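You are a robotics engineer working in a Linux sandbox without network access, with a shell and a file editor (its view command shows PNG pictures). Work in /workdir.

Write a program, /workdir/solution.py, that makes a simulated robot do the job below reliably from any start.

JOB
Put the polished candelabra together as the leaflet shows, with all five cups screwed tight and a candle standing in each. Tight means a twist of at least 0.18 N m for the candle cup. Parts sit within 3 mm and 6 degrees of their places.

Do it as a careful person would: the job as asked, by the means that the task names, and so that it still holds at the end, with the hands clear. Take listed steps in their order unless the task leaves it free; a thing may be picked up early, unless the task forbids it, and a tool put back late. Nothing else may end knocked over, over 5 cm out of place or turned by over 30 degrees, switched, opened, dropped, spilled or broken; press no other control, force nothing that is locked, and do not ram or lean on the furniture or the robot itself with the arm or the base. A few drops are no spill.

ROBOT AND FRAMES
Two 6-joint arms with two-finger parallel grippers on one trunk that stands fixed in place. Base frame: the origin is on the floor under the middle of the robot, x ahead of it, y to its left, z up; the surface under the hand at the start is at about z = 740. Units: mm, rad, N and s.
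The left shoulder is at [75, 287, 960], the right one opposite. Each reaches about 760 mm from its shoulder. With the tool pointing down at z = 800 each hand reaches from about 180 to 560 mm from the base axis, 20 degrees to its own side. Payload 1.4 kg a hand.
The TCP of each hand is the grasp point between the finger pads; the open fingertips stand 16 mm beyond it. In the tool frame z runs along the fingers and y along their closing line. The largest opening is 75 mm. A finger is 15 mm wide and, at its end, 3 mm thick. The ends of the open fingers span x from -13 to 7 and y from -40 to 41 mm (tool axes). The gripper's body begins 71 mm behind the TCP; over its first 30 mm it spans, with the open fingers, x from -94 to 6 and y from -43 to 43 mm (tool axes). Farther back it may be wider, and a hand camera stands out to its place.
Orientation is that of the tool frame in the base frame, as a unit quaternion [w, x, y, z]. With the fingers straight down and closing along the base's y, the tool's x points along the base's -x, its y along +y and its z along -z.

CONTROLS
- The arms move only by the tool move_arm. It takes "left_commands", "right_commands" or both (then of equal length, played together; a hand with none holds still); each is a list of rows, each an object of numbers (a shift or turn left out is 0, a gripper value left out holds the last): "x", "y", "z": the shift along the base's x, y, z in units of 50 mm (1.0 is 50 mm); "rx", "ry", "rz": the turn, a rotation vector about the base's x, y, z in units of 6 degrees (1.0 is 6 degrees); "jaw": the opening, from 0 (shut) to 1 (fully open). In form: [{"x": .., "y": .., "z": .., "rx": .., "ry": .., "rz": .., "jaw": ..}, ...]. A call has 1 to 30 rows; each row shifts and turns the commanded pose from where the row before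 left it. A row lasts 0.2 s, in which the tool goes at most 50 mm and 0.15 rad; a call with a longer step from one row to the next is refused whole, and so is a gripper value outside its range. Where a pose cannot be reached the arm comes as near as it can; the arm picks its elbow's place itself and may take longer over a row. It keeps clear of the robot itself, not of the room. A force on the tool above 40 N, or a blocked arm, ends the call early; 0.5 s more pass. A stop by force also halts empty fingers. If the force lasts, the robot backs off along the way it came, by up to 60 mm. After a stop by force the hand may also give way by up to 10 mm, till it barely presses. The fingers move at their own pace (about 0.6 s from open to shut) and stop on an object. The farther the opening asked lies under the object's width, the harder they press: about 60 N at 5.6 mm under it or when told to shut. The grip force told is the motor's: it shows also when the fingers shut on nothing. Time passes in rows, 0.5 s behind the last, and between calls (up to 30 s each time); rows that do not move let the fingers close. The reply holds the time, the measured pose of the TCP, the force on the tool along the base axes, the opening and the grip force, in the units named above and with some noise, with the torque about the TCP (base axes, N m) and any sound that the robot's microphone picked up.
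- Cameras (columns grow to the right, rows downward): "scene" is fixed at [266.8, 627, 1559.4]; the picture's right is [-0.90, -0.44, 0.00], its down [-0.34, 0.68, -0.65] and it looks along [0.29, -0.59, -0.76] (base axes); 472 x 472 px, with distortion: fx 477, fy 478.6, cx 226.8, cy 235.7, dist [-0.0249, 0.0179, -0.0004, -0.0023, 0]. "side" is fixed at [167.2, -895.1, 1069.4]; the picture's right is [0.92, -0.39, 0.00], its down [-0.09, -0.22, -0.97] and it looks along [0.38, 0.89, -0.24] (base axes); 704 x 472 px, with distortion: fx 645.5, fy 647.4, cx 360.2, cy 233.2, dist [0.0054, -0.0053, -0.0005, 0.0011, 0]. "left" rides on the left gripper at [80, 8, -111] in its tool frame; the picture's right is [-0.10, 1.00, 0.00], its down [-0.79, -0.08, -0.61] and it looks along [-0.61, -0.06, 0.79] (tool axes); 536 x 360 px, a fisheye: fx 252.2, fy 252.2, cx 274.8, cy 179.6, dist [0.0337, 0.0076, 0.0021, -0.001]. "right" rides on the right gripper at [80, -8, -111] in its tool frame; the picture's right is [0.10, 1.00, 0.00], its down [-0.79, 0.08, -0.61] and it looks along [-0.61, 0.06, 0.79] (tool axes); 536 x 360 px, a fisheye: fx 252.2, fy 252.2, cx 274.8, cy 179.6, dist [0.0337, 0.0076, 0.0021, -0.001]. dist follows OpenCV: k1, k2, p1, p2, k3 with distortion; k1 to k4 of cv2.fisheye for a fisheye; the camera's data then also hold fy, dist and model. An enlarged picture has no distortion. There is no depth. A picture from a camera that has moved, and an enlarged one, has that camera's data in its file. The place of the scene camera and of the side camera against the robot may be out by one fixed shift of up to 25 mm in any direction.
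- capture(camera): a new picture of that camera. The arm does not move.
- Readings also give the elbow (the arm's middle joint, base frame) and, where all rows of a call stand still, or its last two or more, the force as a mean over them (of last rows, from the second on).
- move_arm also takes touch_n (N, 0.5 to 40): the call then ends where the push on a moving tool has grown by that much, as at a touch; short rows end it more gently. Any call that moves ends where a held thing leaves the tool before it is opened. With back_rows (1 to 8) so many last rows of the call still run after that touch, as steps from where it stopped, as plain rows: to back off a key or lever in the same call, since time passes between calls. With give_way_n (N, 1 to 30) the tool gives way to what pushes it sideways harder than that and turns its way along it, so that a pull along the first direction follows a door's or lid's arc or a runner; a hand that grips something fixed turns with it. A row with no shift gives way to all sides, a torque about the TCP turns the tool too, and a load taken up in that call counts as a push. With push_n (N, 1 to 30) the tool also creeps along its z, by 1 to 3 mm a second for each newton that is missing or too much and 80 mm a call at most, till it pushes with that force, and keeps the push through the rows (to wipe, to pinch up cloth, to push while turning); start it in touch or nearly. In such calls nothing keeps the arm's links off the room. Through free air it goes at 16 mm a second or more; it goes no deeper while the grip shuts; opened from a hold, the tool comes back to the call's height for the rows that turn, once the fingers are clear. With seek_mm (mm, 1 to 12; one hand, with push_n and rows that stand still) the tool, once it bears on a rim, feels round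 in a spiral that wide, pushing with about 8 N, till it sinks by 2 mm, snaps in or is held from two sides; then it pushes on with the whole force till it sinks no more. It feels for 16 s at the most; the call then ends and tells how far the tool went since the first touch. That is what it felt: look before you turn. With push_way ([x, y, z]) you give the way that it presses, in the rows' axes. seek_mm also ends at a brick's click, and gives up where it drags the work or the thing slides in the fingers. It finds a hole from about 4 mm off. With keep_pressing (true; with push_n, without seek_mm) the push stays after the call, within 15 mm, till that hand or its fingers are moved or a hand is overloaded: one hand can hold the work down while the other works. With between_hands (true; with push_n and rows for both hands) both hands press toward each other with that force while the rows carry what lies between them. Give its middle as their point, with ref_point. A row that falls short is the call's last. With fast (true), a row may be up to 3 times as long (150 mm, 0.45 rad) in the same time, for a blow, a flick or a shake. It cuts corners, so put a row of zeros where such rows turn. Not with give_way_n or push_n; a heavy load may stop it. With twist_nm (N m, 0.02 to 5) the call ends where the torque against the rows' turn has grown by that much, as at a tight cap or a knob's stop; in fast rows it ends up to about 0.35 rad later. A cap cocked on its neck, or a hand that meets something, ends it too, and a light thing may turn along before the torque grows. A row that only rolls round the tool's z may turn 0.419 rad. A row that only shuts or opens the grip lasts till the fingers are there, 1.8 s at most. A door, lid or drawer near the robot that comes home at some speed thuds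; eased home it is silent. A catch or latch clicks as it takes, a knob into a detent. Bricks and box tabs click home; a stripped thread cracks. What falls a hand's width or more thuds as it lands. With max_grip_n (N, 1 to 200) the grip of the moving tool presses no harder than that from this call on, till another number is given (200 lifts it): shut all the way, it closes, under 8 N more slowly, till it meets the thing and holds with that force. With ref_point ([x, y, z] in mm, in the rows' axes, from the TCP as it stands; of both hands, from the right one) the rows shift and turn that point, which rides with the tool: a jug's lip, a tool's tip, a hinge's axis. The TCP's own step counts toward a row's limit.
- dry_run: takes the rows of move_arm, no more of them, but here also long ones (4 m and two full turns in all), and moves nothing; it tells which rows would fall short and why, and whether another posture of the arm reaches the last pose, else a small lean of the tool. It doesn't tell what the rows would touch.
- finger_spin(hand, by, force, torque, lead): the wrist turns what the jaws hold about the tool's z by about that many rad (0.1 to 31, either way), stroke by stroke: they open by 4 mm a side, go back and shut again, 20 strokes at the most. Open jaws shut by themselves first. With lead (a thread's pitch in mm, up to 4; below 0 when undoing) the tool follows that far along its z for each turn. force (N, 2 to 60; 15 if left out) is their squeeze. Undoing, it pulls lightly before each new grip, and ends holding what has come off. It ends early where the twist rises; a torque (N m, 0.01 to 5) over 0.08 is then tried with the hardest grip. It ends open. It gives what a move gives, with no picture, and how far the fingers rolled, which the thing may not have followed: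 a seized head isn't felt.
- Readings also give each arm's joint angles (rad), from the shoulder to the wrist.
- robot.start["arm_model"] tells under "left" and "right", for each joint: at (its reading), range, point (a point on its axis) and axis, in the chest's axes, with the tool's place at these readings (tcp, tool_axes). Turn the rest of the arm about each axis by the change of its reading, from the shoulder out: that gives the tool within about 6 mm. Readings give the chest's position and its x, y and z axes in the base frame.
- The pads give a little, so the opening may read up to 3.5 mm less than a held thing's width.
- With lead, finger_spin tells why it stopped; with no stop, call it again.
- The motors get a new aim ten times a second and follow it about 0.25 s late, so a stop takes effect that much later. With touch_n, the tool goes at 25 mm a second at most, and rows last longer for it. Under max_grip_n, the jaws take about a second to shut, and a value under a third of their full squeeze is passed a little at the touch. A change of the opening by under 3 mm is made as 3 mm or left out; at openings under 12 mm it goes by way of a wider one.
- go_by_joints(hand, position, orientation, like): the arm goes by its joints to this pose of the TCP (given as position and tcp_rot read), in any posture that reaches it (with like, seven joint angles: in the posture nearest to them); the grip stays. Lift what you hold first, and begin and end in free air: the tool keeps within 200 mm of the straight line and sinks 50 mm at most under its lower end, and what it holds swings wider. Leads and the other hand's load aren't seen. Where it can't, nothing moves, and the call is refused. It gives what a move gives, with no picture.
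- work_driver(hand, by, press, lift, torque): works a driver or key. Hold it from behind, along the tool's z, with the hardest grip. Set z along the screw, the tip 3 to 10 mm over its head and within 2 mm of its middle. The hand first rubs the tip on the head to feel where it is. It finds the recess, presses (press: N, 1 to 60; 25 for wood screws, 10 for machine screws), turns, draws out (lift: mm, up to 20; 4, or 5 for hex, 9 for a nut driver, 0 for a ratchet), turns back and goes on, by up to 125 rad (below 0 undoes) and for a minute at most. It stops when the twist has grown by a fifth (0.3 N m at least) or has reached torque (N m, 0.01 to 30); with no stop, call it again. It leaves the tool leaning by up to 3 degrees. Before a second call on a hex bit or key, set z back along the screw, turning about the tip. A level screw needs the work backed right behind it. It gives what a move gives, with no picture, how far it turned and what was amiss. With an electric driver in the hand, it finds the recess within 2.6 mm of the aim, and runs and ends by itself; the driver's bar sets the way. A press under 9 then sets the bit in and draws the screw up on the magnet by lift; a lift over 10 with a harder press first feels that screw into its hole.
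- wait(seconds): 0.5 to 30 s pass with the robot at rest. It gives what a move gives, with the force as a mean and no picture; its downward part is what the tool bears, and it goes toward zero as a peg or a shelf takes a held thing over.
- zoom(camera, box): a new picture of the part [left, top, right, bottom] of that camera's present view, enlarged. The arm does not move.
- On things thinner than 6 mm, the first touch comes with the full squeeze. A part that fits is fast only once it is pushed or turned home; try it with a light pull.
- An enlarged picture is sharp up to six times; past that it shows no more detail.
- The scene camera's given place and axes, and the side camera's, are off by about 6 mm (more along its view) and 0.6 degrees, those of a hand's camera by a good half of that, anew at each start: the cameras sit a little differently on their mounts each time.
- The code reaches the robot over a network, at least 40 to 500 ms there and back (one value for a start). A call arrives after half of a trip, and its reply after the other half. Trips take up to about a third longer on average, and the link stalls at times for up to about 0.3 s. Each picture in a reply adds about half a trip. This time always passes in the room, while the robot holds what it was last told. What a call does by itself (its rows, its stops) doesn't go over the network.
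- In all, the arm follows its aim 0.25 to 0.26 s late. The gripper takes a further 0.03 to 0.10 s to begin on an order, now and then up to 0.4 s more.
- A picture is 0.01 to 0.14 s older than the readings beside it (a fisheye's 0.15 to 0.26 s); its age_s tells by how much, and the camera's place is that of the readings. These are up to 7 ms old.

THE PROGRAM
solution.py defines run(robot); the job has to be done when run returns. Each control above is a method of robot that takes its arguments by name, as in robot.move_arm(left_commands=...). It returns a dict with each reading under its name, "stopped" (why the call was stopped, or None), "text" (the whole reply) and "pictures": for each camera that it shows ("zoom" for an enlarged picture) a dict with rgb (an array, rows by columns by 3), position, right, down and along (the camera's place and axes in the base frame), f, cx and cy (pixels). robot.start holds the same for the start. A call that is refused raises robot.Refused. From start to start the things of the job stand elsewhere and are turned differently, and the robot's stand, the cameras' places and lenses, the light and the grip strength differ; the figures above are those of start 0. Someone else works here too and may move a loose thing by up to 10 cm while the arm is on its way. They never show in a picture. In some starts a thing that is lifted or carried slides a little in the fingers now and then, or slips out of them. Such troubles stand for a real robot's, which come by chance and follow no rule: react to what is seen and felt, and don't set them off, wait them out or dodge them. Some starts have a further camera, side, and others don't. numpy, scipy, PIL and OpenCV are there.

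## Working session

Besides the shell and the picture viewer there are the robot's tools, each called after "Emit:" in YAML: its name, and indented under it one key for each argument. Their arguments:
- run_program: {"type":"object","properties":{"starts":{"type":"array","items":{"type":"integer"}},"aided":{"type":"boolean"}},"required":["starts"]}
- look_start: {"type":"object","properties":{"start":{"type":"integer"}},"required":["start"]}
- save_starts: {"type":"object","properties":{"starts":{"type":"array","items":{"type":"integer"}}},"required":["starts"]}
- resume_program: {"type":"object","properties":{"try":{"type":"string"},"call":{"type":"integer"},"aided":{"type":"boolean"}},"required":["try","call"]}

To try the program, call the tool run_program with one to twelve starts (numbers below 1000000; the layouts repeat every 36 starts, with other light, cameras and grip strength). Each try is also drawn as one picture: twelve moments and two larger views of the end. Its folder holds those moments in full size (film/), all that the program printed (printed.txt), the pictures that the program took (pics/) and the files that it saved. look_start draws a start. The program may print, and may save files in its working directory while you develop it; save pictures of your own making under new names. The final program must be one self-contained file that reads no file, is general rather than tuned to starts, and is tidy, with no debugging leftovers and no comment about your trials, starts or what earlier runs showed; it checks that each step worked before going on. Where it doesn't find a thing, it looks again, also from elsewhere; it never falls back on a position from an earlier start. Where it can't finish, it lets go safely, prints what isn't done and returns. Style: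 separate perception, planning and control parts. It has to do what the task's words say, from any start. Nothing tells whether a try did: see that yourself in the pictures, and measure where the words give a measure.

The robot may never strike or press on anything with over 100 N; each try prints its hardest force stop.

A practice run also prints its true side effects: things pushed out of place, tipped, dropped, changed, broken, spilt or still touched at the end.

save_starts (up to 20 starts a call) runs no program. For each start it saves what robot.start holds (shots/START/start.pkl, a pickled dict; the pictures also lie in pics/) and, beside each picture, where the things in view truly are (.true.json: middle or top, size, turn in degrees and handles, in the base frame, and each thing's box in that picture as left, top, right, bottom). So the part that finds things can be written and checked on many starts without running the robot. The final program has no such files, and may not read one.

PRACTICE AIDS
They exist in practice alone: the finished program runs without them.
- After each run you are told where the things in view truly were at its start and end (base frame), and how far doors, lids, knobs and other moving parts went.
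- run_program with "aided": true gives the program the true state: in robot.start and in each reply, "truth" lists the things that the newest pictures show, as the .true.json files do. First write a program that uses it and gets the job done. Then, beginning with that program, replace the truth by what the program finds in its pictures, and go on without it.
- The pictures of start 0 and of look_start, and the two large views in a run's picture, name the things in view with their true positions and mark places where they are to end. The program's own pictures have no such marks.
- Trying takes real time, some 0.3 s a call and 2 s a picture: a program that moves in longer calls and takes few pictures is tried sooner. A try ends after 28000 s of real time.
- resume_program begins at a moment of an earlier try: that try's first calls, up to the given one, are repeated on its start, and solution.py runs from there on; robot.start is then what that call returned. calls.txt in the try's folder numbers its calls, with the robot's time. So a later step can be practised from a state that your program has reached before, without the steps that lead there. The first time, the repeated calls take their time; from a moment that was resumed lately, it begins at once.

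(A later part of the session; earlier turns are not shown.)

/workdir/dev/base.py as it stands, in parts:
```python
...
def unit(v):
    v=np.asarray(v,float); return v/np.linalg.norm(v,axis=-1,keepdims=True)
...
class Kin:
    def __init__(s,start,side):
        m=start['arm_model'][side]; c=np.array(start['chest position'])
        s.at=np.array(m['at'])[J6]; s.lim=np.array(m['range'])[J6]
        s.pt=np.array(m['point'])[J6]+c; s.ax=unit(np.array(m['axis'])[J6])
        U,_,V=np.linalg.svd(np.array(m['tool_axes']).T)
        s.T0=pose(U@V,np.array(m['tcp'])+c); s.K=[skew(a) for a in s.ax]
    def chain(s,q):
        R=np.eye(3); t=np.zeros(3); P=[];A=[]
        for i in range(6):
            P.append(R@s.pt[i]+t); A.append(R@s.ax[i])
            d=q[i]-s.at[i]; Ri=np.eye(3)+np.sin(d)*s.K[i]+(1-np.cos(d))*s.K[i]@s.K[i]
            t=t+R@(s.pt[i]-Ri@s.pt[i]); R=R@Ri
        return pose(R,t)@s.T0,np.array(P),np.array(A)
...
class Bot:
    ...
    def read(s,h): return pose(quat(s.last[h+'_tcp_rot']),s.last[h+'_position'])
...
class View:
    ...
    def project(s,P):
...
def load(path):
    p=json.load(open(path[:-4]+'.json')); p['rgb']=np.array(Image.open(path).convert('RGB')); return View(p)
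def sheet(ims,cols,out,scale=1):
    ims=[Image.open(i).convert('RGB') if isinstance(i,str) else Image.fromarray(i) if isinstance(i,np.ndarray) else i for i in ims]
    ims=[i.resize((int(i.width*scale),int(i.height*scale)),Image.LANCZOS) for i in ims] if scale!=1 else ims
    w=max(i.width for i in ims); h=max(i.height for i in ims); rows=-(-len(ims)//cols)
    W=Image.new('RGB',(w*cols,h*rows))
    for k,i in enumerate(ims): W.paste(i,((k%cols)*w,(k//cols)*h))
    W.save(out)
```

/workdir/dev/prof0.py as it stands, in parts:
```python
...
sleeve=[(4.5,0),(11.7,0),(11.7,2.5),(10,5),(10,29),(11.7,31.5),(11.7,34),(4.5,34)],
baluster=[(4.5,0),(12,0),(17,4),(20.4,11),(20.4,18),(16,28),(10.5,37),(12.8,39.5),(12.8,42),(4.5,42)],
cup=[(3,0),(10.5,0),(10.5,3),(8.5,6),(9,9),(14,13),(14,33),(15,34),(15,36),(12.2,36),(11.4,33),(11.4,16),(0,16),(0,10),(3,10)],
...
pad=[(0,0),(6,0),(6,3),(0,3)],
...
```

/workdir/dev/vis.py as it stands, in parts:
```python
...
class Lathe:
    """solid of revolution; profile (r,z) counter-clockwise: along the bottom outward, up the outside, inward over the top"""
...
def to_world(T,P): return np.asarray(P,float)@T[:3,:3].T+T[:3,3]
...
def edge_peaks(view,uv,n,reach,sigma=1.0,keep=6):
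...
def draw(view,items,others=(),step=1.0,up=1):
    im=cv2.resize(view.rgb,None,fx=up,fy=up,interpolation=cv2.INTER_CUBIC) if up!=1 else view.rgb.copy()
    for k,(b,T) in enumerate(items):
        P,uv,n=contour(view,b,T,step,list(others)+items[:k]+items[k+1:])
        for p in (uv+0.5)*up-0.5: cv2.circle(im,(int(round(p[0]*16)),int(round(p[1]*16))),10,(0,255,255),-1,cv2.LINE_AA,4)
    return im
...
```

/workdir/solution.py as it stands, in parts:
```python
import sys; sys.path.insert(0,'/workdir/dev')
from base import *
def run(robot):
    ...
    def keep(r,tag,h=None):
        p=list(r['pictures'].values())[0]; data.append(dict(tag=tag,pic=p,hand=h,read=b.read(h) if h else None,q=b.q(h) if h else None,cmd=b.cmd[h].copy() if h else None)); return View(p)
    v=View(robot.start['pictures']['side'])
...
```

View /tmp/a.png

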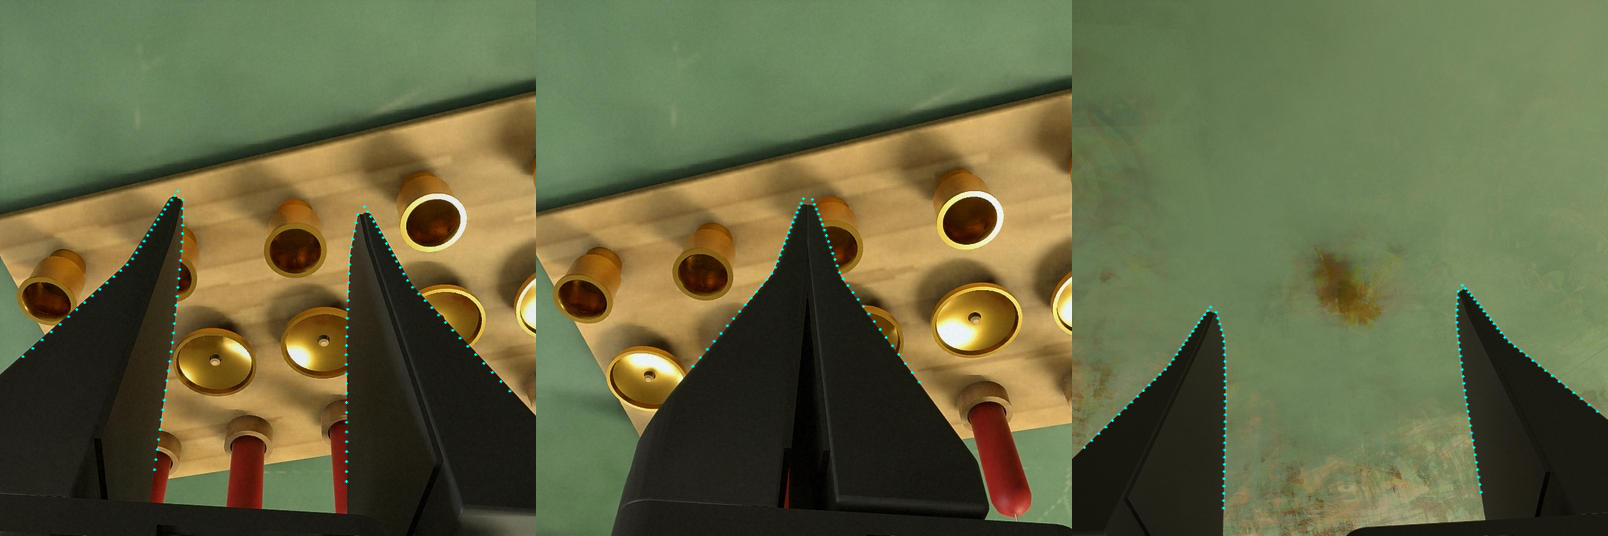

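View /tmp/b.png

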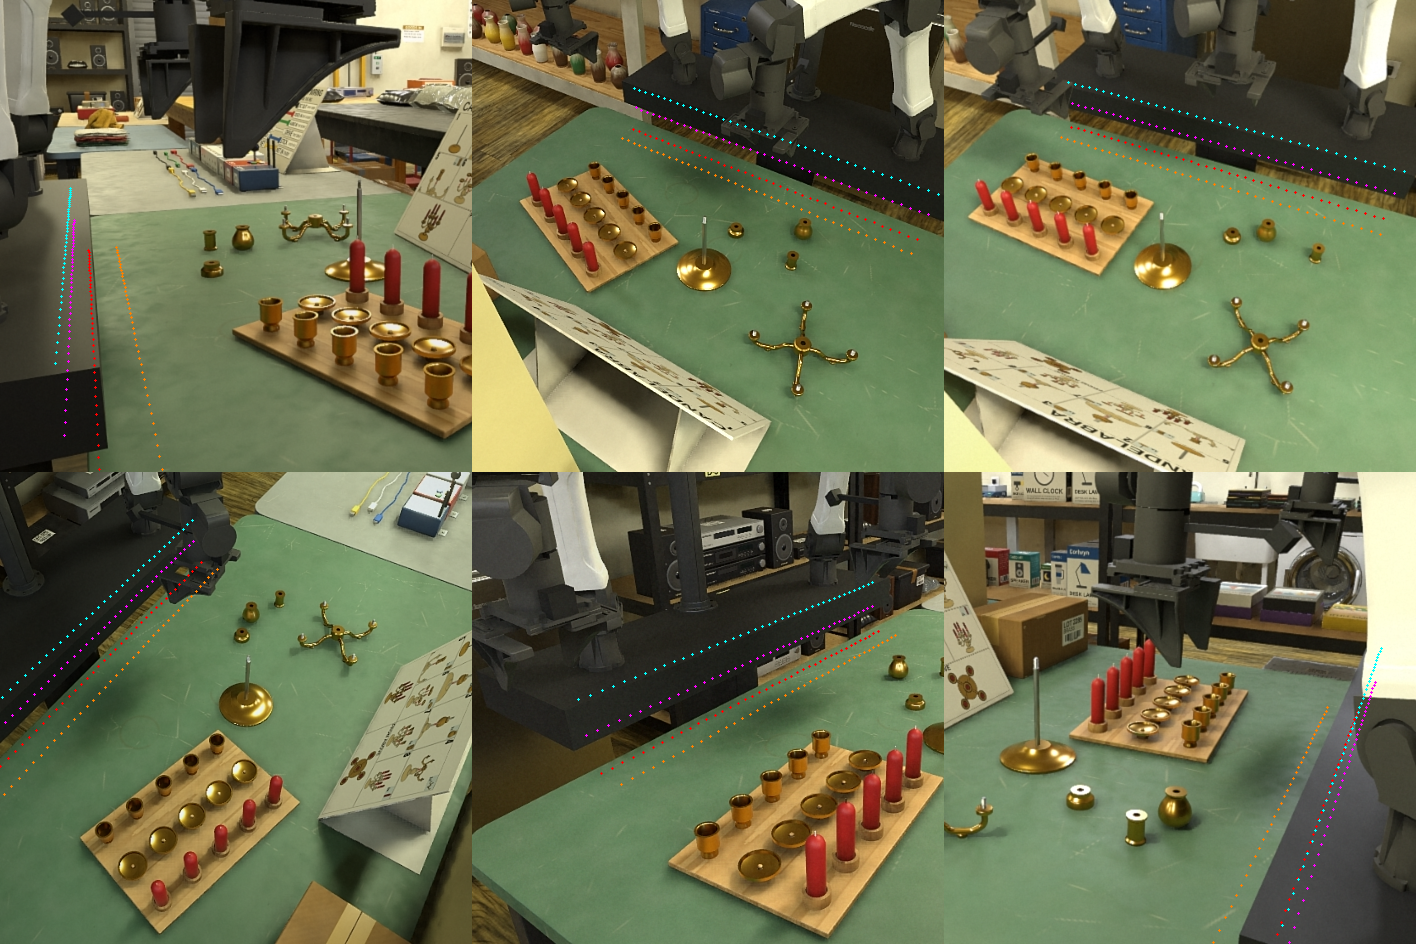

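```bash
cd /workdir
cat > /tmp/t6.py <<'EOF'
import sys; sys.path.insert(0,'/workdir/dev')
from prof0 import *
np.set_printoptions(precision=2,suppress=True,linewidth=200)
PROF,R,worlds,out=pickle.load(open('/workdir/dev/ba.pkl','rb'))
V=[]
for s in (0,2,7,12):
    data,st=pickle.load(open(f'/workdir/runs/005_start{s}/data.pkl','rb'))
    for g in out:
        if g['s']!=s: continue
        ds=[d for d in data if d['tag'].startswith('side')] if g['h']=='side' else [d for d in data if d['tag']=='zoom' and np.allclose(d['read'],g['read'])] if g['sc'][1]>.45 else []
        for d in ds:
            v=View(d['pic']); v.pos=g['true'][:3,3]; v.R=g['true'][:3,:3]; V.append((s,d['tag'],d['hand'],v))
pickle.dump(V,open('/tmp/calviews.pkl','wb'))
def generic(make,p,views,sd,stages=((10,3),(6,2),(4,1.2),(3,.8),(3,.8))):
    "make(p,s)->list of (a,b,r) capsules; fits p"
    p0=p.copy()
    for reach,sg in stages:
        H=np.diag(1/sd**2); g=(p0-p)/sd**2; hits=[]
        for s,v in views:
            def pts(p):
                P=[];Tn=[]
                for a,b,r,m in make(p,s):
                    t=unit(b-a); n=unit(np.cross(t,(a+b)/2-v.pos)); u=np.linspace(.15,.85,m)[:,None]
                    for sn in((1,-1) if r else (1,)): P.append(a+u*(b-a)+sn*r*n); Tn.append(np.tile(t,(m,1)))
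                return np.vstack(P),np.vstack(Tn)
            P,Tn=pts(p); uv=v.project(P); ok=(uv>3).all(1)&(uv<np.array(v.rgb.shape[1::-1])-4).all(1)&((P-v.pos)@v.R[:,2]>20)
            if ok.sum()<10: continue
            d=v.project(P+.05*Tn)-uv; n=unit(np.c_[d[:,1],-d[:,0]])
            J=np.stack([((v.project(pts(p+.05*e)[0])-uv)*n).sum(1)/.05 for e in np.eye(len(p))],1)[ok]
            pos,st=edge_peaks(v,uv[ok],n[ok],reach); w=st*np.exp(-.5*(pos/sg)**2); hits.append(w.max(1).mean()); w/=w.sum(1,keepdims=True)+.15
            H+=J.T@(J*w.sum(1)[:,None])/sg**2/5; g+=J.T@(w*pos).sum(1)/sg**2/5
        p=p+np.linalg.solve(H,g)
    print(p,np.mean(hits)); return p
def arms(p,s):
    T=worlds[s][1]['cross']; o=[]; A=p[1:].reshape(-1,2)
    for k in range(4):
        e=np.array([np.cos(k*np.pi/2),np.sin(k*np.pi/2),0]); Q=to_world(T,[r*e+[0,0,z] for r,z in A]); o+=[(Q[i],Q[i+1],p[0],6) for i in range(len(Q)-1)]
    return o
vs=[(s,v) for s,t,h,v in V if t=='side cross' or h=='left']
p=generic(arms,np.array([3.7,15,29,27,29,34,24,46,10,68,9,80,13,85,22,85,30.]),vs,np.array([.5,.01]+[2]*14+[.01]))
def board(p,s):
    T=worlds[s][1]['tray']; Q=to_world(T,[(-p[0],-p[1],p[3]),(p[0],-p[1],p[3]),(p[0],p[2],p[3]),(-p[0],p[2],p[3])]); return [(Q[i],Q[(i+1)%4],0,30) for i in range(4)]
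vt=[(s,v) for s,t,h,v in V if h=='right']
pb=generic(board,np.array([165,105,105,0.]),vt,np.array([5,5,5,.01]),((30,12),(20,6),(10,3),(5,1.5),(3,.8)))
ims=[]
for (s,v),mk,pp in [(vs[0],arms,p),([x for x in vs if x[0]==7][0],arms,p),(vt[3],board,pb)]:
    im=v.rgb.copy()
    for a,b,r,m in mk(pp,s):
        n=unit(np.cross(b-a,a-v.pos))
        for sn in(1,-1):
            for q in v.project(a+np.linspace(0,1,m)[:,None]*(b-a)+sn*r*n): cv2.circle(im,(int(q[0]*16),int(q[1]*16)),12,(0,255,255),-1,cv2.LINE_AA,4)
    ims.append(im)
# baluster silhouette, radius against height
for s,t,h,v in V:
    if t=='side baluster' and s in(2,12,7):
        T=worlds[s][1]['baluster']; b=[Lathe([(4.4,0),(12,0),(17,4.5),(20,11),(20.5,15.5),(19,22),(15.5,28.5),(11,35.5),(10,38),(13,40),(13,42),(4.4,42)])]
        if s==2: ims.append(draw(v,[(b,T)],step=1.2))
sheet(ims,2,'/tmp/a.png')
EOF
python3 /tmp/t6.py
```

```text
[ 2.97 15.   27.25 26.55 26.58 31.04 24.06 44.23  8.4  69.2   7.61 81.68 11.63 84.97 19.43 85.35 30.  ] 0.3575855345045973
[164.85 110.    94.42  -0.02] 0.45482339525047033
```

View /tmp/a.png

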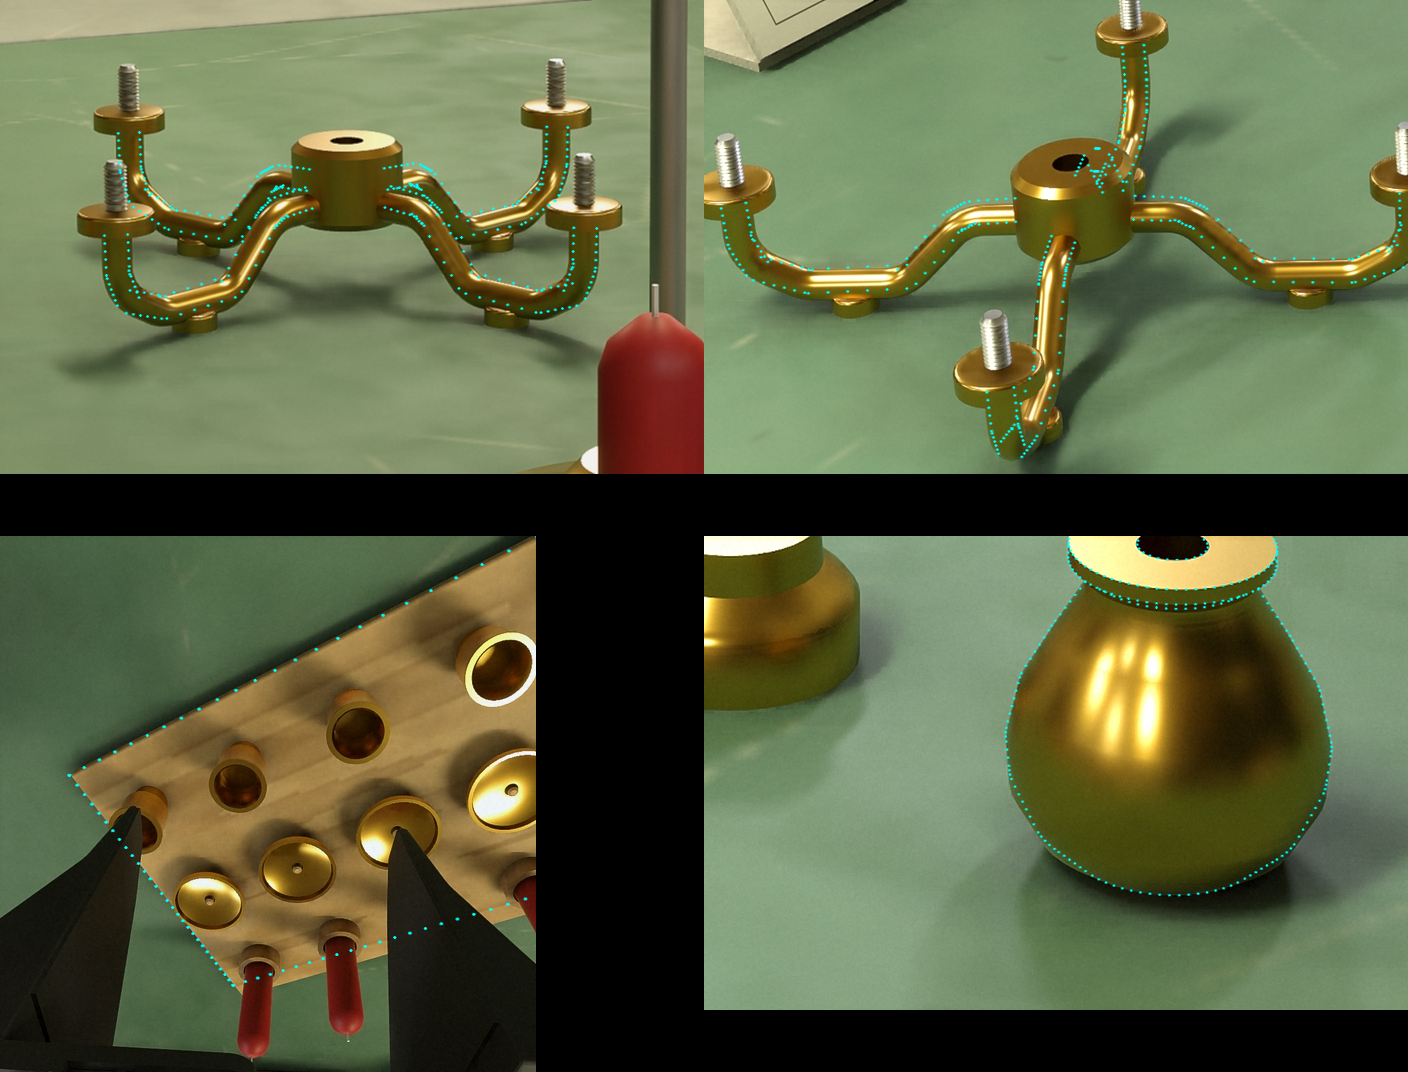

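```bash
cd /workdir && python3 - <<'EOF'
s=open('/tmp/t6.py').read()
s=s.replace("np.array([3.7,15,29,27,29,34,24,46,10,68,9,80,13,85,22,85,30.]),vs,np.array([.5,.01]+[2]*14+[.01]))","np.array([4.,15,26,24,26,30,23,44,8,70,7,80,11,85,19,85,30.]),vs,np.array([.001,.01]+[2]*14+[.01]),((6,2.5),(5,2),(4,1.2),(3,.8),(3,.8),(3,.8)))")
s=s.replace("np.array([165,105,105,0.]),vt,np.array([5,5,5,.01]),((30,12),(20,6),(10,3),(5,1.5),(3,.8)))","np.array([165,110,110,0.]),vt,np.array([5,5,5,.01]),((10,3),(5,1.5),(3,.8)))")
s=s.replace("sheet(ims,2,'/tmp/a.png')","sheet(ims[:2],2,'/tmp/a.png')")
open('/tmp/t6.py','w').write(s)
EOF
python3 /tmp/t6.py
```

```text
[ 4.   15.   24.45 24.67 24.45 29.68 22.52 45.08  6.61 69.44  6.28 81.3  12.63 84.84 18.68 85.06 30.  ] 0.514757820806256
[164.82 109.9  109.18  -0.03] 0.5670439921764501
```

View /tmp/a.png

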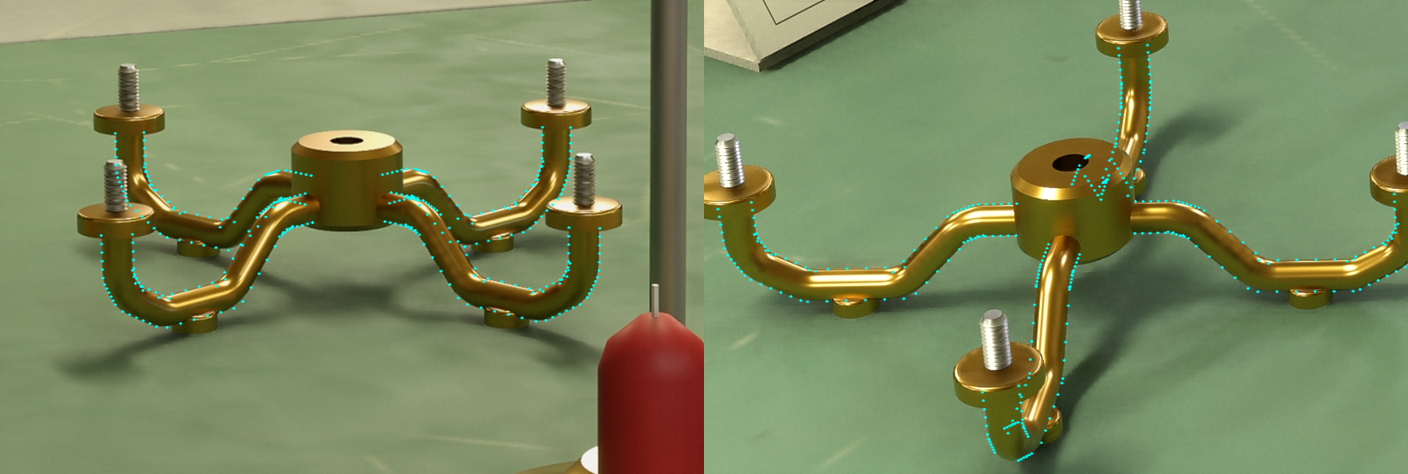

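```bash
mkdir -p /workdir/dev/src && cd /workdir/dev/src && cat > a_geometry.py <<'EOF'
"""Puts the candelabra together: collar, baluster, arm cross, sleeve, pans, cups, candles.

Units are mm, rad, N and s. A pose is a 4 x 4 matrix. The file has five parts: geometry,
shapes, perception, planning and control; run() at its end goes through the leaflet's steps.
"""
import cv2
import numpy as np
from scipy.linalg import block_diag
from scipy.spatial import ConvexHull
from scipy.spatial.transform import Rotation

# ======================================================================================
# Geometry
# ======================================================================================

UP = np.array([0.0, 0.0, 1.0])
DEG = np.pi / 180


def unit(v):
    v = np.asarray(v, float)
    return v / (np.linalg.norm(v, axis=-1, keepdims=True) + 1e-12)


def skew(v):
    return np.array([[0, -v[2], v[1]], [v[2], 0, -v[0]], [-v[1], v[0], 0]])


def turn(vector):
    """Rotation matrix of a rotation vector."""
    return cv2.Rodrigues(np.array(vector, float))[0]


def turn_vector(R):
    """Rotation vector of a rotation matrix."""
    v = np.array([R[2, 1] - R[1, 2], R[0, 2] - R[2, 0], R[1, 0] - R[0, 1]]) / 2
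    sine, cosine = np.linalg.norm(v), (np.trace(R) - 1) / 2
    if cosine < -0.99:
        return Rotation.from_matrix(R).as_rotvec()
    return v * np.arctan2(sine, cosine) / sine if sine > 1e-12 else v


def turn_onto(a, b):
    """The least rotation that takes direction a to direction b."""
    axis = np.cross(a, b)
    if np.linalg.norm(axis) < 1e-9:
        axis = np.cross(a, [0.6, 0.8, 0.0])
    return turn(unit(axis) * angle_between(a, b))


def angle_between(a, b):
    return np.arctan2(np.linalg.norm(np.cross(a, b)), np.dot(a, b))


def pose(R=np.eye(3), at=(0, 0, 0)):
    T = np.eye(4)
    T[:3, :3], T[:3, 3] = R, at
    return T


def inverse(T):
    return pose(T[:3, :3].T, -T[:3, :3].T @ T[:3, 3])


def to_world(T, points):
    return np.asarray(points, float) @ T[:3, :3].T + T[:3, 3]


def to_local(T, points):
    return (np.asarray(points, float) - T[:3, 3]) @ T[:3, :3]


def shifted(T, by):
    return pose(T[:3, :3], T[:3, 3] + by)


def twisted(T, twist):
    """T shifted by twist[:3] and turned about its own origin by twist[3:]."""
    return pose(turn(twist[3:]) @ T[:3, :3], T[:3, 3] + twist[:3])


def turned_about(T, point, vector):
    R = turn(vector)
    return pose(R @ T[:3, :3], point + R @ (T[:3, 3] - point))


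def twist_between(A, B):
    return np.r_[B[:3, 3] - A[:3, 3], turn_vector(B[:3, :3] @ A[:3, :3].T)]


def lever(offset):
    """Maps a twist about one point to the twist about a point that lies offset from it."""
    M = np.eye(6)
    M[:3, 3:] = -skew(offset)
    return M


def heading(v):
    return np.arctan2(v[1], v[0])


def flat(angle):
    """The level unit vector with this heading."""
    return np.array([np.cos(angle), np.sin(angle), 0.0])


def wrap(angle, period=2 * np.pi):
    return (angle + period / 2) % period - period / 2


def tool_axes(yaw, pitch):
    """Fingers down, leaning away from the hand's camera by pitch, then turned about z by yaw."""
    return turn(yaw * UP) @ turn([0, -pitch, 0]) @ np.diag([-1.0, 1.0, -1.0])


EOF
cat > b_shapes.py <<'EOF'
# ======================================================================================
# Shapes: each solid gives its outline, what it hides, and points on its surface
# ======================================================================================

class Lathe:
    """A turned solid. The profile (r, z) runs out along the bottom, up, and in over the top."""

    def __init__(self, profile, at=(0, 0, 0), creases=()):
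        self.corner = np.array(profile, float)
        self.at = np.array(at, float)
        self.creases = creases
        self.side = np.roll(self.corner, -1, 0) - self.corner
        self.length = np.linalg.norm(self.side, axis=1)
        self.normal = np.c_[self.side[:, 1], -self.side[:, 0]] / self.length[:, None]
        before = np.roll(self.normal, 1, 0)
        self.convex = before[:, 0] * self.normal[:, 1] > before[:, 1] * self.normal[:, 0]
        rings = []
        for corner, side, length in zip(self.corner, self.side, self.length):
            for r, z in corner + np.arange(0, 1, 5 / length)[:, None] * side:
                a = np.linspace(0, 2 * np.pi, int(r * 1.3) + 3, endpoint=False)
                rings.append(np.c_[r * np.cos(a), r * np.sin(a), np.full(len(a), z)])
        self.cloud = np.vstack(rings) + self.at

    def outline(self, eye, step):
        eye = eye - self.at
        far, facing = np.hypot(eye[0], eye[1]) + 1e-9, heading(eye)
        points, tangents = [], []
        for k, (r, z) in enumerate(self.corner):
            if r > 0:
                count = max(10, int(2 * np.pi * r / step))
                a = (np.arange(count) + 0.5) * 2 * np.pi / count
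                below, above = (self.normal[[k - 1, k], :1] * (far * np.cos(a) - r)
                                + self.normal[[k - 1, k], 1:] * (eye[2] - z) > 0)
                rim = (below != above) & self.convex[k]
                a = a[rim | (below & above & (k in self.creases))] + facing
                points.append(np.c_[r * np.cos(a), r * np.sin(a), np.full(len(a), z)])
                tangents.append(np.c_[-np.sin(a), np.cos(a), 0 * a])
            out, up = self.normal[k]
            cosine = (r - up * (eye[2] - z) / out) / far if out > 0.05 else 1
            count = int(round(self.length[k] / step))
            if abs(cosine) < 1 and count:
                share = (np.arange(count)[:, None] + 0.5) / count
                for a in (facing + np.arccos(cosine), facing - np.arccos(cosine)):
                    line = self.side[k, 0] * flat(a) + self.side[k, 1] * UP
                    points.append(r * flat(a) + z * UP + share * line)
                    tangents.append(np.tile(unit(line), (count, 1)))
        return np.vstack(points) + self.at, np.vstack(tangents)

    def hides(self, points, ray, far):
        """Whether each ray crosses one of the profile's cones on its way to the eye."""
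        p = points - self.at
        out, up = self.normal.T
        level = (self.corner * self.normal).sum(1) - 0.05
        u, w = level - up * p[:, 2:], -up * ray[:, 2:]
        a = out ** 2 * (ray[:, :2] ** 2).sum(1)[:, None] - w * w + 1e-12
        b = out ** 2 * (p[:, :2] * ray[:, :2]).sum(1)[:, None] - u * w
        c = out ** 2 * (p[:, :2] ** 2).sum(1)[:, None] - u * u
        root = np.sqrt(np.maximum(b * b - a * c, 0)) * (np.abs(out) > 1e-6)
        crossed = np.zeros(a.shape, bool)
        for t in ((root - b) / a, (-root - b) / a):
            r = np.hypot(p[:, :1] + t * ray[:, :1], p[:, 1:2] + t * ray[:, 1:2])
            z = p[:, 2:] + t * ray[:, 2:]
            share = ((r - self.corner[:, 0]) * self.side[:, 0]
                     + (z - self.corner[:, 1]) * self.side[:, 1]) / self.length ** 2
            crossed |= ((t > 0.4) & (t < far[:, None]) & (share >= 0) & (share <= 1)
                        & (np.abs(out * r + up * z - level) < 1e-3))
        return crossed.any(1)


class Tube:
    """A round bar along a path; with no radius, a bare edge."""

    def __init__(self, path, radius):
        self.path, self.radius = np.array(path, float), radius
        self.axis, along = self.walk(3.0)
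        side = unit(np.cross(along, [0.3, 0.5, 0.8]))
        self.cloud = np.vstack([self.axis + radius * sign * way for sign in (1, -1)
                                for way in (side, np.cross(along, side))])

    def walk(self, step):
        points, tangents = [], []
        for a, b in zip(self.path, self.path[1:]):
            count = max(1, int(round(np.linalg.norm(b - a) / step)))
            points.append(a + (np.arange(count)[:, None] + 0.5) / count * (b - a))
            tangents.append(np.tile(unit(b - a), (count, 1)))
        return np.vstack(points), np.vstack(tangents)

    def outline(self, eye, step):
        if not self.radius:
            return self.walk(step)
        points, tangents = self.walk(2 * step)
        side = unit(np.cross(tangents, points - eye)) * self.radius
        return np.vstack([points + side, points - side]), np.vstack([tangents, tangents])

    def hides(self, points, ray, far):
        gap = self.axis - points[:, None]
        t = (gap * ray[:, None]).sum(2)
        return ((t > 0) & ((gap ** 2).sum(2) - t * t < (0.93 * self.radius) ** 2)).any(1)


class Block:
    """The convex hull of some corners. It has no outline of its own."""

    def __init__(self, corners):
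        self.cloud = np.array(corners, float)
        self.planes = np.unique(ConvexHull(self.cloud).equations.round(6), axis=0)

    def outline(self, eye, step):
        return np.zeros((0, 3)), np.zeros((0, 3))

    def distance(self, points):
        return (points @ self.planes[:, :3].T + self.planes[:, 3]).max(1)

    def hides(self, points, ray, far):
        height = points @ self.planes[:, :3].T + self.planes[:, 3] - 0.8
        rate = ray @ self.planes[:, :3].T + 1e-12
        t = -height / rate
        enter = np.where(rate < 0, t, -np.inf).max(1)
        leave = np.where(rate > 0, t, np.inf).min(1)
        return np.maximum(enter, 0) < np.minimum(leave, far)


class Shape:
    """Solids that make up one rigid thing."""

    def __init__(self, *solids):
        self.solids = solids
        self.cloud = np.vstack([s.cloud for s in solids])
        self.centre, self.radius = self.ball(self.cloud)
        self.balls = [self.ball(s.cloud) for s in solids]

    @staticmethod
    def ball(cloud):
        centre = (cloud.min(0) + cloud.max(0)) / 2
        return centre, np.linalg.norm(cloud - centre, axis=1).max() + 2

    def outline(self, eye, step):
        parts = [s.outline(eye, step) for s in self.solids]
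        return np.vstack([p for p, _ in parts]), np.vstack([t for _, t in parts])

    def hides(self, points, eye):
        far = np.linalg.norm(eye - points, axis=1)
        ray = (eye - points) / far[:, None]
        hidden = np.zeros(len(points), bool)
        for solid, (centre, radius) in zip(self.solids, self.balls):
            gap = centre - points
            near = ((gap ** 2).sum(1) - (gap * ray).sum(1) ** 2 < radius ** 2) & ~hidden
            if near.any():
                hidden[near] = solid.hides(points[near], ray[near], far[near])
        return hidden


def box(xs, ys, zs):
    return [(x, y, z) for x in xs for y in ys for z in zs]


TABLE = 740.0
ROD_TOP = 153.0
ARM_RADIUS, ARM_SEAT, ARM_STUD_TOP = 85.0, 36.0, 49.5
HUB_BOTTOM, HUB_TOP = 19.0, 41.0
PAN_FLOOR, CUP_FLOOR, CUP_RIM = 3.0, 14.0, 36.0
TRAY_TOP, TRAY_HALF = 10.0, (165.0, 110.0)
TRAY_COLUMNS = (-130.0, -65.0, 0.0, 65.0, 130.0)
TRAY_ROWS = {"cup": (-75.0, TRAY_TOP), "pan": (0.0, TRAY_TOP + 8), "candle": (75.0, TRAY_TOP)}


def cross_shape():
    solids = [Lathe([(4.3, 19), (14.4, 19), (14.4, 38.5), (13, 40.7), (4.3, 40.7)], creases=(3, 4))]
    bar = [(15, 24.5), (24.7, 24.5), (29.7, 22.5), (45, 6.6), (69.4, 6.3), (81.3, 12.6),
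           (84.9, 18.7), (85, 30)]
    seat = [(0, 31.3), (9.7, 31.3), (9.7, 36), (2.8, 36), (2.8, 48), (1.85, 49.5), (0, 49.5)]
    for way in map(flat, np.arange(4) * np.pi / 2):
        solids.append(Lathe(seat, ARM_RADIUS * way, creases=(2,)))
        solids.append(Tube([r * way + z * UP for r, z in bar], 4.0))
    return Shape(*solids)


def tray_shape():
    x, y = TRAY_HALF
    solids = [Tube([(-x, -y, TRAY_TOP), (x, -y, TRAY_TOP), (x, y, TRAY_TOP), (-x, y, TRAY_TOP),
                    (-x, -y, TRAY_TOP)], 0)]
    for column in TRAY_COLUMNS:
        solids.append(Lathe([(11.75, 0), (15.9, 0), (15.9, 14), (11.75, 14)],
                            (column, 75, TRAY_TOP), creases=(2, 3)))
        solids.append(Lathe([(0, 0), (9, 0), (9, 8), (2.9, 8), (2.9, 13), (1.9, 14.2), (0, 14.2)],
                            (column, 0, TRAY_TOP)))
    return Shape(*solids)


SHAPES = {
    "foot": Shape(Lathe([(0, 0), (55.7, 0), (55.7, 4.8), (50, 8.1), (35, 13.6), (22.2, 18.2),
                         (18.8, 22.1), (3.95, 22.1), (3.95, 138.6), (2.9, 138.6), (2.9, 151.7),
                         (1.85, 153.1), (0, 153.1)], creases=(2, 6))),
    "collar": Shape(Lathe([(4.4, 0), (17.95, 0), (17.95, 8.8), (16.75, 10.7), (12.9, 14.1),
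                           (12.5, 20), (4.4, 20)], creases=(0, 1, 5, 6))),
    "baluster": Shape(Lathe([(4.4, 0), (12, 0), (17, 4.5), (20, 11), (20.5, 15.5), (19, 22),
                             (15.5, 28.5), (11, 35.5), (10, 38), (13, 40), (13, 42), (4.4, 42)],
                            creases=(0, 1, 10, 11))),
    "sleeve": Shape(Lathe([(4.4, 0), (12, 0), (12, 3), (10, 5), (10, 29), (12, 31), (12, 34),
                           (4.4, 34)], creases=(0, 1, 6, 7))),
    "cross": cross_shape(),
    "pan": Shape(Lathe([(3.45, 0), (8.6, 0), (24.47, 5), (24.47, 9), (22.37, 9), (22.37, 5.5),
                        (9, 3), (3.45, 3)], creases=(0, 3, 4, 5, 7))),
    "cup": Shape(Lathe([(3, 0), (10.4, 0), (10.4, 2.9), (8.7, 5.6), (9.2, 8.8), (13.45, 13),
                        (13.45, 32), (15, 34), (15, 36), (12.23, 36), (11.6, 32.4), (11.6, 14),
                        (0, 14), (0, 10), (3, 10)], creases=(0, 1, 8, 9))),
    "candle": Shape(Lathe([(0, 0), (10.55, 0), (10.55, 76.2), (8.9, 81.1), (3.1, 86), (0, 86)])),
    "tray": tray_shape(),
}

# The gripper, in the tool frame. A finger's sections are (z, least x, thickness).
FULL_OPEN = 75.0
FINGER_SECTIONS = [(16, -5.5, 3), (-12, -31, 7.5), (-38, -62, 19), (-47, -97, 22), (-62, -97, 23)]
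FINGER_EDGES = [[(7, 0.9, 15.8), (7, 2.6, 8), (7, 4.3, -2.1), (7, 6.3, -13.6), (7, 12.2, -28.3),
                 (7, 18.1, -42.3)],
                [(5, 0, 16), (-5.2, 0, 15.9), (-10.6, 0, 11), (-21.5, 0, -2.5), (-33.7, 0.9, -15.8),
                 (-41.8, 1.3, -25.2)]]
OPEN_FINGERS = Shape(*[Tube((np.array(edge) + [0, FULL_OPEN / 2, 0]) * [1, side, 1], 0)
                       for edge in FINGER_EDGES for side in (1, -1)])
FINGER_BLOCKS = {side: [Block([(x, side * y, z) for z, back, thick in pair
                               for x in (7, back) for y in (0, thick)])
                        for pair in zip(FINGER_SECTIONS, FINGER_SECTIONS[1:])]
                 for side in (1, -1)}
PALM_BLOCKS = [Block(box((-95, 6), (-46, 46), (-62, -86))),
               Block([(-44 + 36 * np.cos(a), 36 * np.sin(a), z)
                      for a in np.arange(8) * np.pi / 4 for z in (-86, -270)])]
CAMERA_BLOCKS = [Block(box((-10, 75), (-11, 11), (-119, -129))),
                 Block([(x, y, z) for y in (-22, 22)
                        for x, z in ((71, -121), (91, -104), (108, -125), (87, -142))])]
FINGER_SHAPES = {side: Shape(*blocks) for side, blocks in FINGER_BLOCKS.items()}
PALM_SHAPE, CAMERA_SHAPE = Shape(*PALM_BLOCKS), Shape(*CAMERA_BLOCKS)


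EOF
cat > c_perception.py <<'EOF'
# ======================================================================================
# Perception: cameras, edges, and one joint estimate of where everything is
# ======================================================================================

class View:
    """One picture and its lens. Its pose is set from the estimate, not from the readings."""

    def __init__(self, picture):
        self.rgb = picture["rgb"]
        self.size = np.array(self.rgb.shape[1::-1])
        self.focal = np.array([picture["f"], picture.get("fy", picture["f"])], float)
        self.middle = np.array([picture["cx"], picture["cy"]], float)
        self.model, self.dist = picture.get("model"), picture.get("dist")
        axes = np.array([picture["right"], picture["down"], picture["along"]]).T
        self.pose = pose(Rotation.from_matrix(axes).as_matrix(), picture["position"])
        self.cache = {}

    def project(self, points):
        local = to_local(self.pose, np.atleast_2d(points))
        k = self.dist
        if self.model == "fisheye":
            r = np.hypot(local[:, 0], local[:, 1]) + 1e-9
            a = np.arctan2(r, local[:, 2])
            xy = local[:, :2] * (a * np.polyval([k[3], k[2], k[1], k[0], 1], a * a) / r)[:, None]
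        else:
            xy = local[:, :2] / np.maximum(local[:, 2:], 1.0)
            if self.model:
                x, y = xy.T
                r2 = x * x + y * y
                xy = (xy * np.polyval([k[4], k[1], k[0], 1], r2)[:, None]
                      + np.c_[2 * k[2] * x * y + k[3] * (r2 + 2 * x * x),
                              2 * k[3] * x * y + k[2] * (r2 + 2 * y * y)])
        return xy * self.focal + self.middle

    def shows(self, pixels, border=3):
        return ((pixels >= border) & (pixels < self.size - 1 - border)).all(1)

    def scale_at(self, point):
        """Pixels per mm."""
        return self.focal[0] / np.linalg.norm(point - self.pose[:3, 3])

    def motion(self, points):
        """Pixels per mm of shift along each base axis: points x 2 x 3."""
        here = self.project(points)
        return np.stack([(self.project(points + 0.05 * e) - here) / 0.05 for e in np.eye(3)], 2)

    def tones(self, blur, shrink=1):
        """The picture with its highlights compressed."""
        if (blur, shrink) not in self.cache:
            image = np.sqrt(self.rgb.astype(np.float32) + 8)
            if shrink > 1:
                image = cv2.resize(image, None, fx=1 / shrink, fy=1 / shrink,
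                                   interpolation=cv2.INTER_AREA)
            self.cache[blur, shrink] = cv2.GaussianBlur(image, (0, 0), blur)
        return self.cache[blur, shrink]

    def edges_along(self, pixels, normals, reach):
        """The clearest edges on each normal: their offsets in pixels, and strengths from 0 to 1."""
        blur = 1.0 if reach < 12 else 1.5
        step = blur / 2
        offsets = np.arange(-reach - 2 * step, reach + 2.1 * step, step)
        lines = []
        for aside in (-1.5, 0, 1.5):
            start = pixels + aside * blur * normals[:, ::-1] * [-1, 1]
            at = (start[:, None] + offsets[:, None] * normals[:, None]).astype(np.float32)
            lines.append(cv2.remap(self.tones(blur), at[..., 0], at[..., 1], cv2.INTER_CUBIC,
                                   borderMode=cv2.BORDER_REPLICATE))
        mean = sum(lines) / 3
        slope = np.linalg.norm(mean[:, 2:] - mean[:, :-2], axis=2)
        askew = np.linalg.norm(lines[2] - lines[0], axis=2)[:, 2:-2] / 3
        before, here, after = slope[:, :-2], slope[:, 1:-1], slope[:, 2:]
        peak = (here > before) & (here >= after)
        where = offsets[2:-2] + np.where(peak, step / 2 * (before - after)
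                                         / np.minimum(before - 2 * here + after, -1e-9), 0)
        strength = saturate(here - 1.5 * askew) * peak
        best = np.argsort(-strength, axis=1)[:, :max(3, int(reach / 4))]
        return np.take_along_axis(where, best, 1), np.take_along_axis(strength, best, 1)

    def edge_maps(self, shrink):
        """For eight directions, how much each pixel stands out as an edge of that direction."""
        if shrink not in self.cache:
            image = self.tones(0.8, shrink)
            gx, gy = cv2.Sobel(image, -1, 1, 0) / 8, cv2.Sobel(image, -1, 0, 1) / 8
            sizes = [np.linalg.norm(gx * c + gy * s, axis=2).astype(np.float32)
                     for c, s, _ in map(flat, np.arange(8) * np.pi / 8)]
            maps = [saturate(sizes[k] - 1.5 * sizes[k - 4]) for k in range(8)]
            self.cache[shrink] = np.array([m - 0.7 * cv2.GaussianBlur(m, (0, 0), 5) for m in maps])
        return self.cache[shrink]

    def best_shifts(self, pixels, normals, reach, shrink):
        """The few shifts in the picture that lay an outline best on its edges."""
        r = int(np.ceil(reach / shrink))
        maps = np.pad(self.edge_maps(shrink), ((0, 0), (r + 1, r + 1), (r + 1, r + 1)))
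        cells = np.round((pixels + 0.5) / shrink + 0.5).astype(int)
        ways = np.round(np.arctan2(normals[:, 1], normals[:, 0]) * 8 / np.pi).astype(int) % 8
        score = np.zeros((2 * r + 1, 2 * r + 1), np.float32)
        for (x, y), way in zip(cells, ways):
            score += maps[way, y:y + 2 * r + 1, x:x + 2 * r + 1]
        peaks = np.argwhere((score >= cv2.dilate(score, np.ones((5, 5))))
                            & (score >= score.max() - 0.25 * abs(score.max())))
        peaks = peaks[np.argsort(-score[tuple(peaks.T)])[:3]]
        return (peaks[:, ::-1] - r) * shrink


def saturate(slope):
    squared = np.maximum(slope, 0) ** 2
    return squared / (squared + 0.04)


class Belief:
    """The covariance of the errors of all frames (an extended Kalman filter)."""

    def __init__(self):
        self.cov = np.zeros((0, 0))
        self.frames = []

    def add(self, frame, sigma):
        index = np.arange(len(sigma)) + len(self.cov)
        self.cov = block_diag(self.cov, np.diag(np.square(sigma)))
        self.frames.append(frame)
        return index

    def fade(self, index, keep, sigma):
        """Keep a share of these errors and add new ones of size sigma."""
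        self.cov[index] *= keep
        self.cov[:, index] *= keep
        self.cov[index, index] += np.square(sigma)

    def correct(self, errors):
        for frame in self.frames:
            frame.nudge(errors[frame.index])


def sigmas(across, along, tilt, yaw=0.0):
    return np.array([across, across, along, tilt, tilt, yaw])


class Frame:
    """An uncertain pose, given in its parent's frame (None: the room)."""

    def __init__(self, belief, parent, local, sigma):
        self.belief, self.parent, self.local = belief, parent, local
        self.index = belief.add(self, sigma)

    def world(self):
        return self.parent.world() @ self.local if self.parent else self.local

    def at(self):
        return self.world()[:3, 3]

    def axis(self):
        return self.world()[:3, 2]

    def jacobian(self, point):
        """How all errors shift and turn this frame, as a twist about a point."""
        if self.parent:
            J, axes = self.parent.jacobian(point), self.parent.world()[:3, :3]
        else:
            J, axes = np.zeros((6, len(self.belief.cov))), np.eye(3)
        J[:, self.index] += lever(point - self.at()) @ block_diag(axes, axes)
        return J

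    def nudge(self, errors):
        self.local = twisted(self.local, errors)

    def attach(self, parent, local, sigma):
        self.parent, self.local = parent, local
        self.belief.fade(self.index, 0.0, sigma)

    def loosen(self, sigma):
        self.belief.fade(self.index, 1.0, sigma)


class Thing(Frame):
    def __init__(self, belief, kind, parent, local, sigma, shape=None):
        super().__init__(belief, parent, local, sigma)
        self.kind, self.shape = kind, shape or SHAPES[kind]

    def cloud(self):
        return to_world(self.world(), self.shape.cloud)

    def centre(self):
        return to_world(self.world(), self.shape.centre)


class ToolFrame:
    """Where a hand truly is: its reading, plus joint offsets, sag, and the arm's footing.

    What those leave unexplained is a last, small twist that fades as the hand travels.
    """

    SIGMA = np.array([0.012, 0.012, 0.012, 0.05, 0.035, 0.04, 10, 7, 5, 0.012, 0.012,
                      0.008, 0.008, 0.01])
    REST = np.array([0.45, 0.45, 0.35, 0.0018, 0.0018, 0.0018])

    def __init__(self, belief, chain, read, joints):
        self.belief, self.chain, self.parent = belief, chain, None
        self.errors = np.zeros(len(self.SIGMA) + 6)
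        self.index = belief.add(self, np.r_[self.SIGMA, self.REST])
        self.read, self.joints, self.true = read, joints, None

    def update(self, read, joints):
        step = twist_between(self.read, read)
        keep = np.exp(-(np.linalg.norm(step[:3]) + 150 * np.linalg.norm(step[3:])) / 200)
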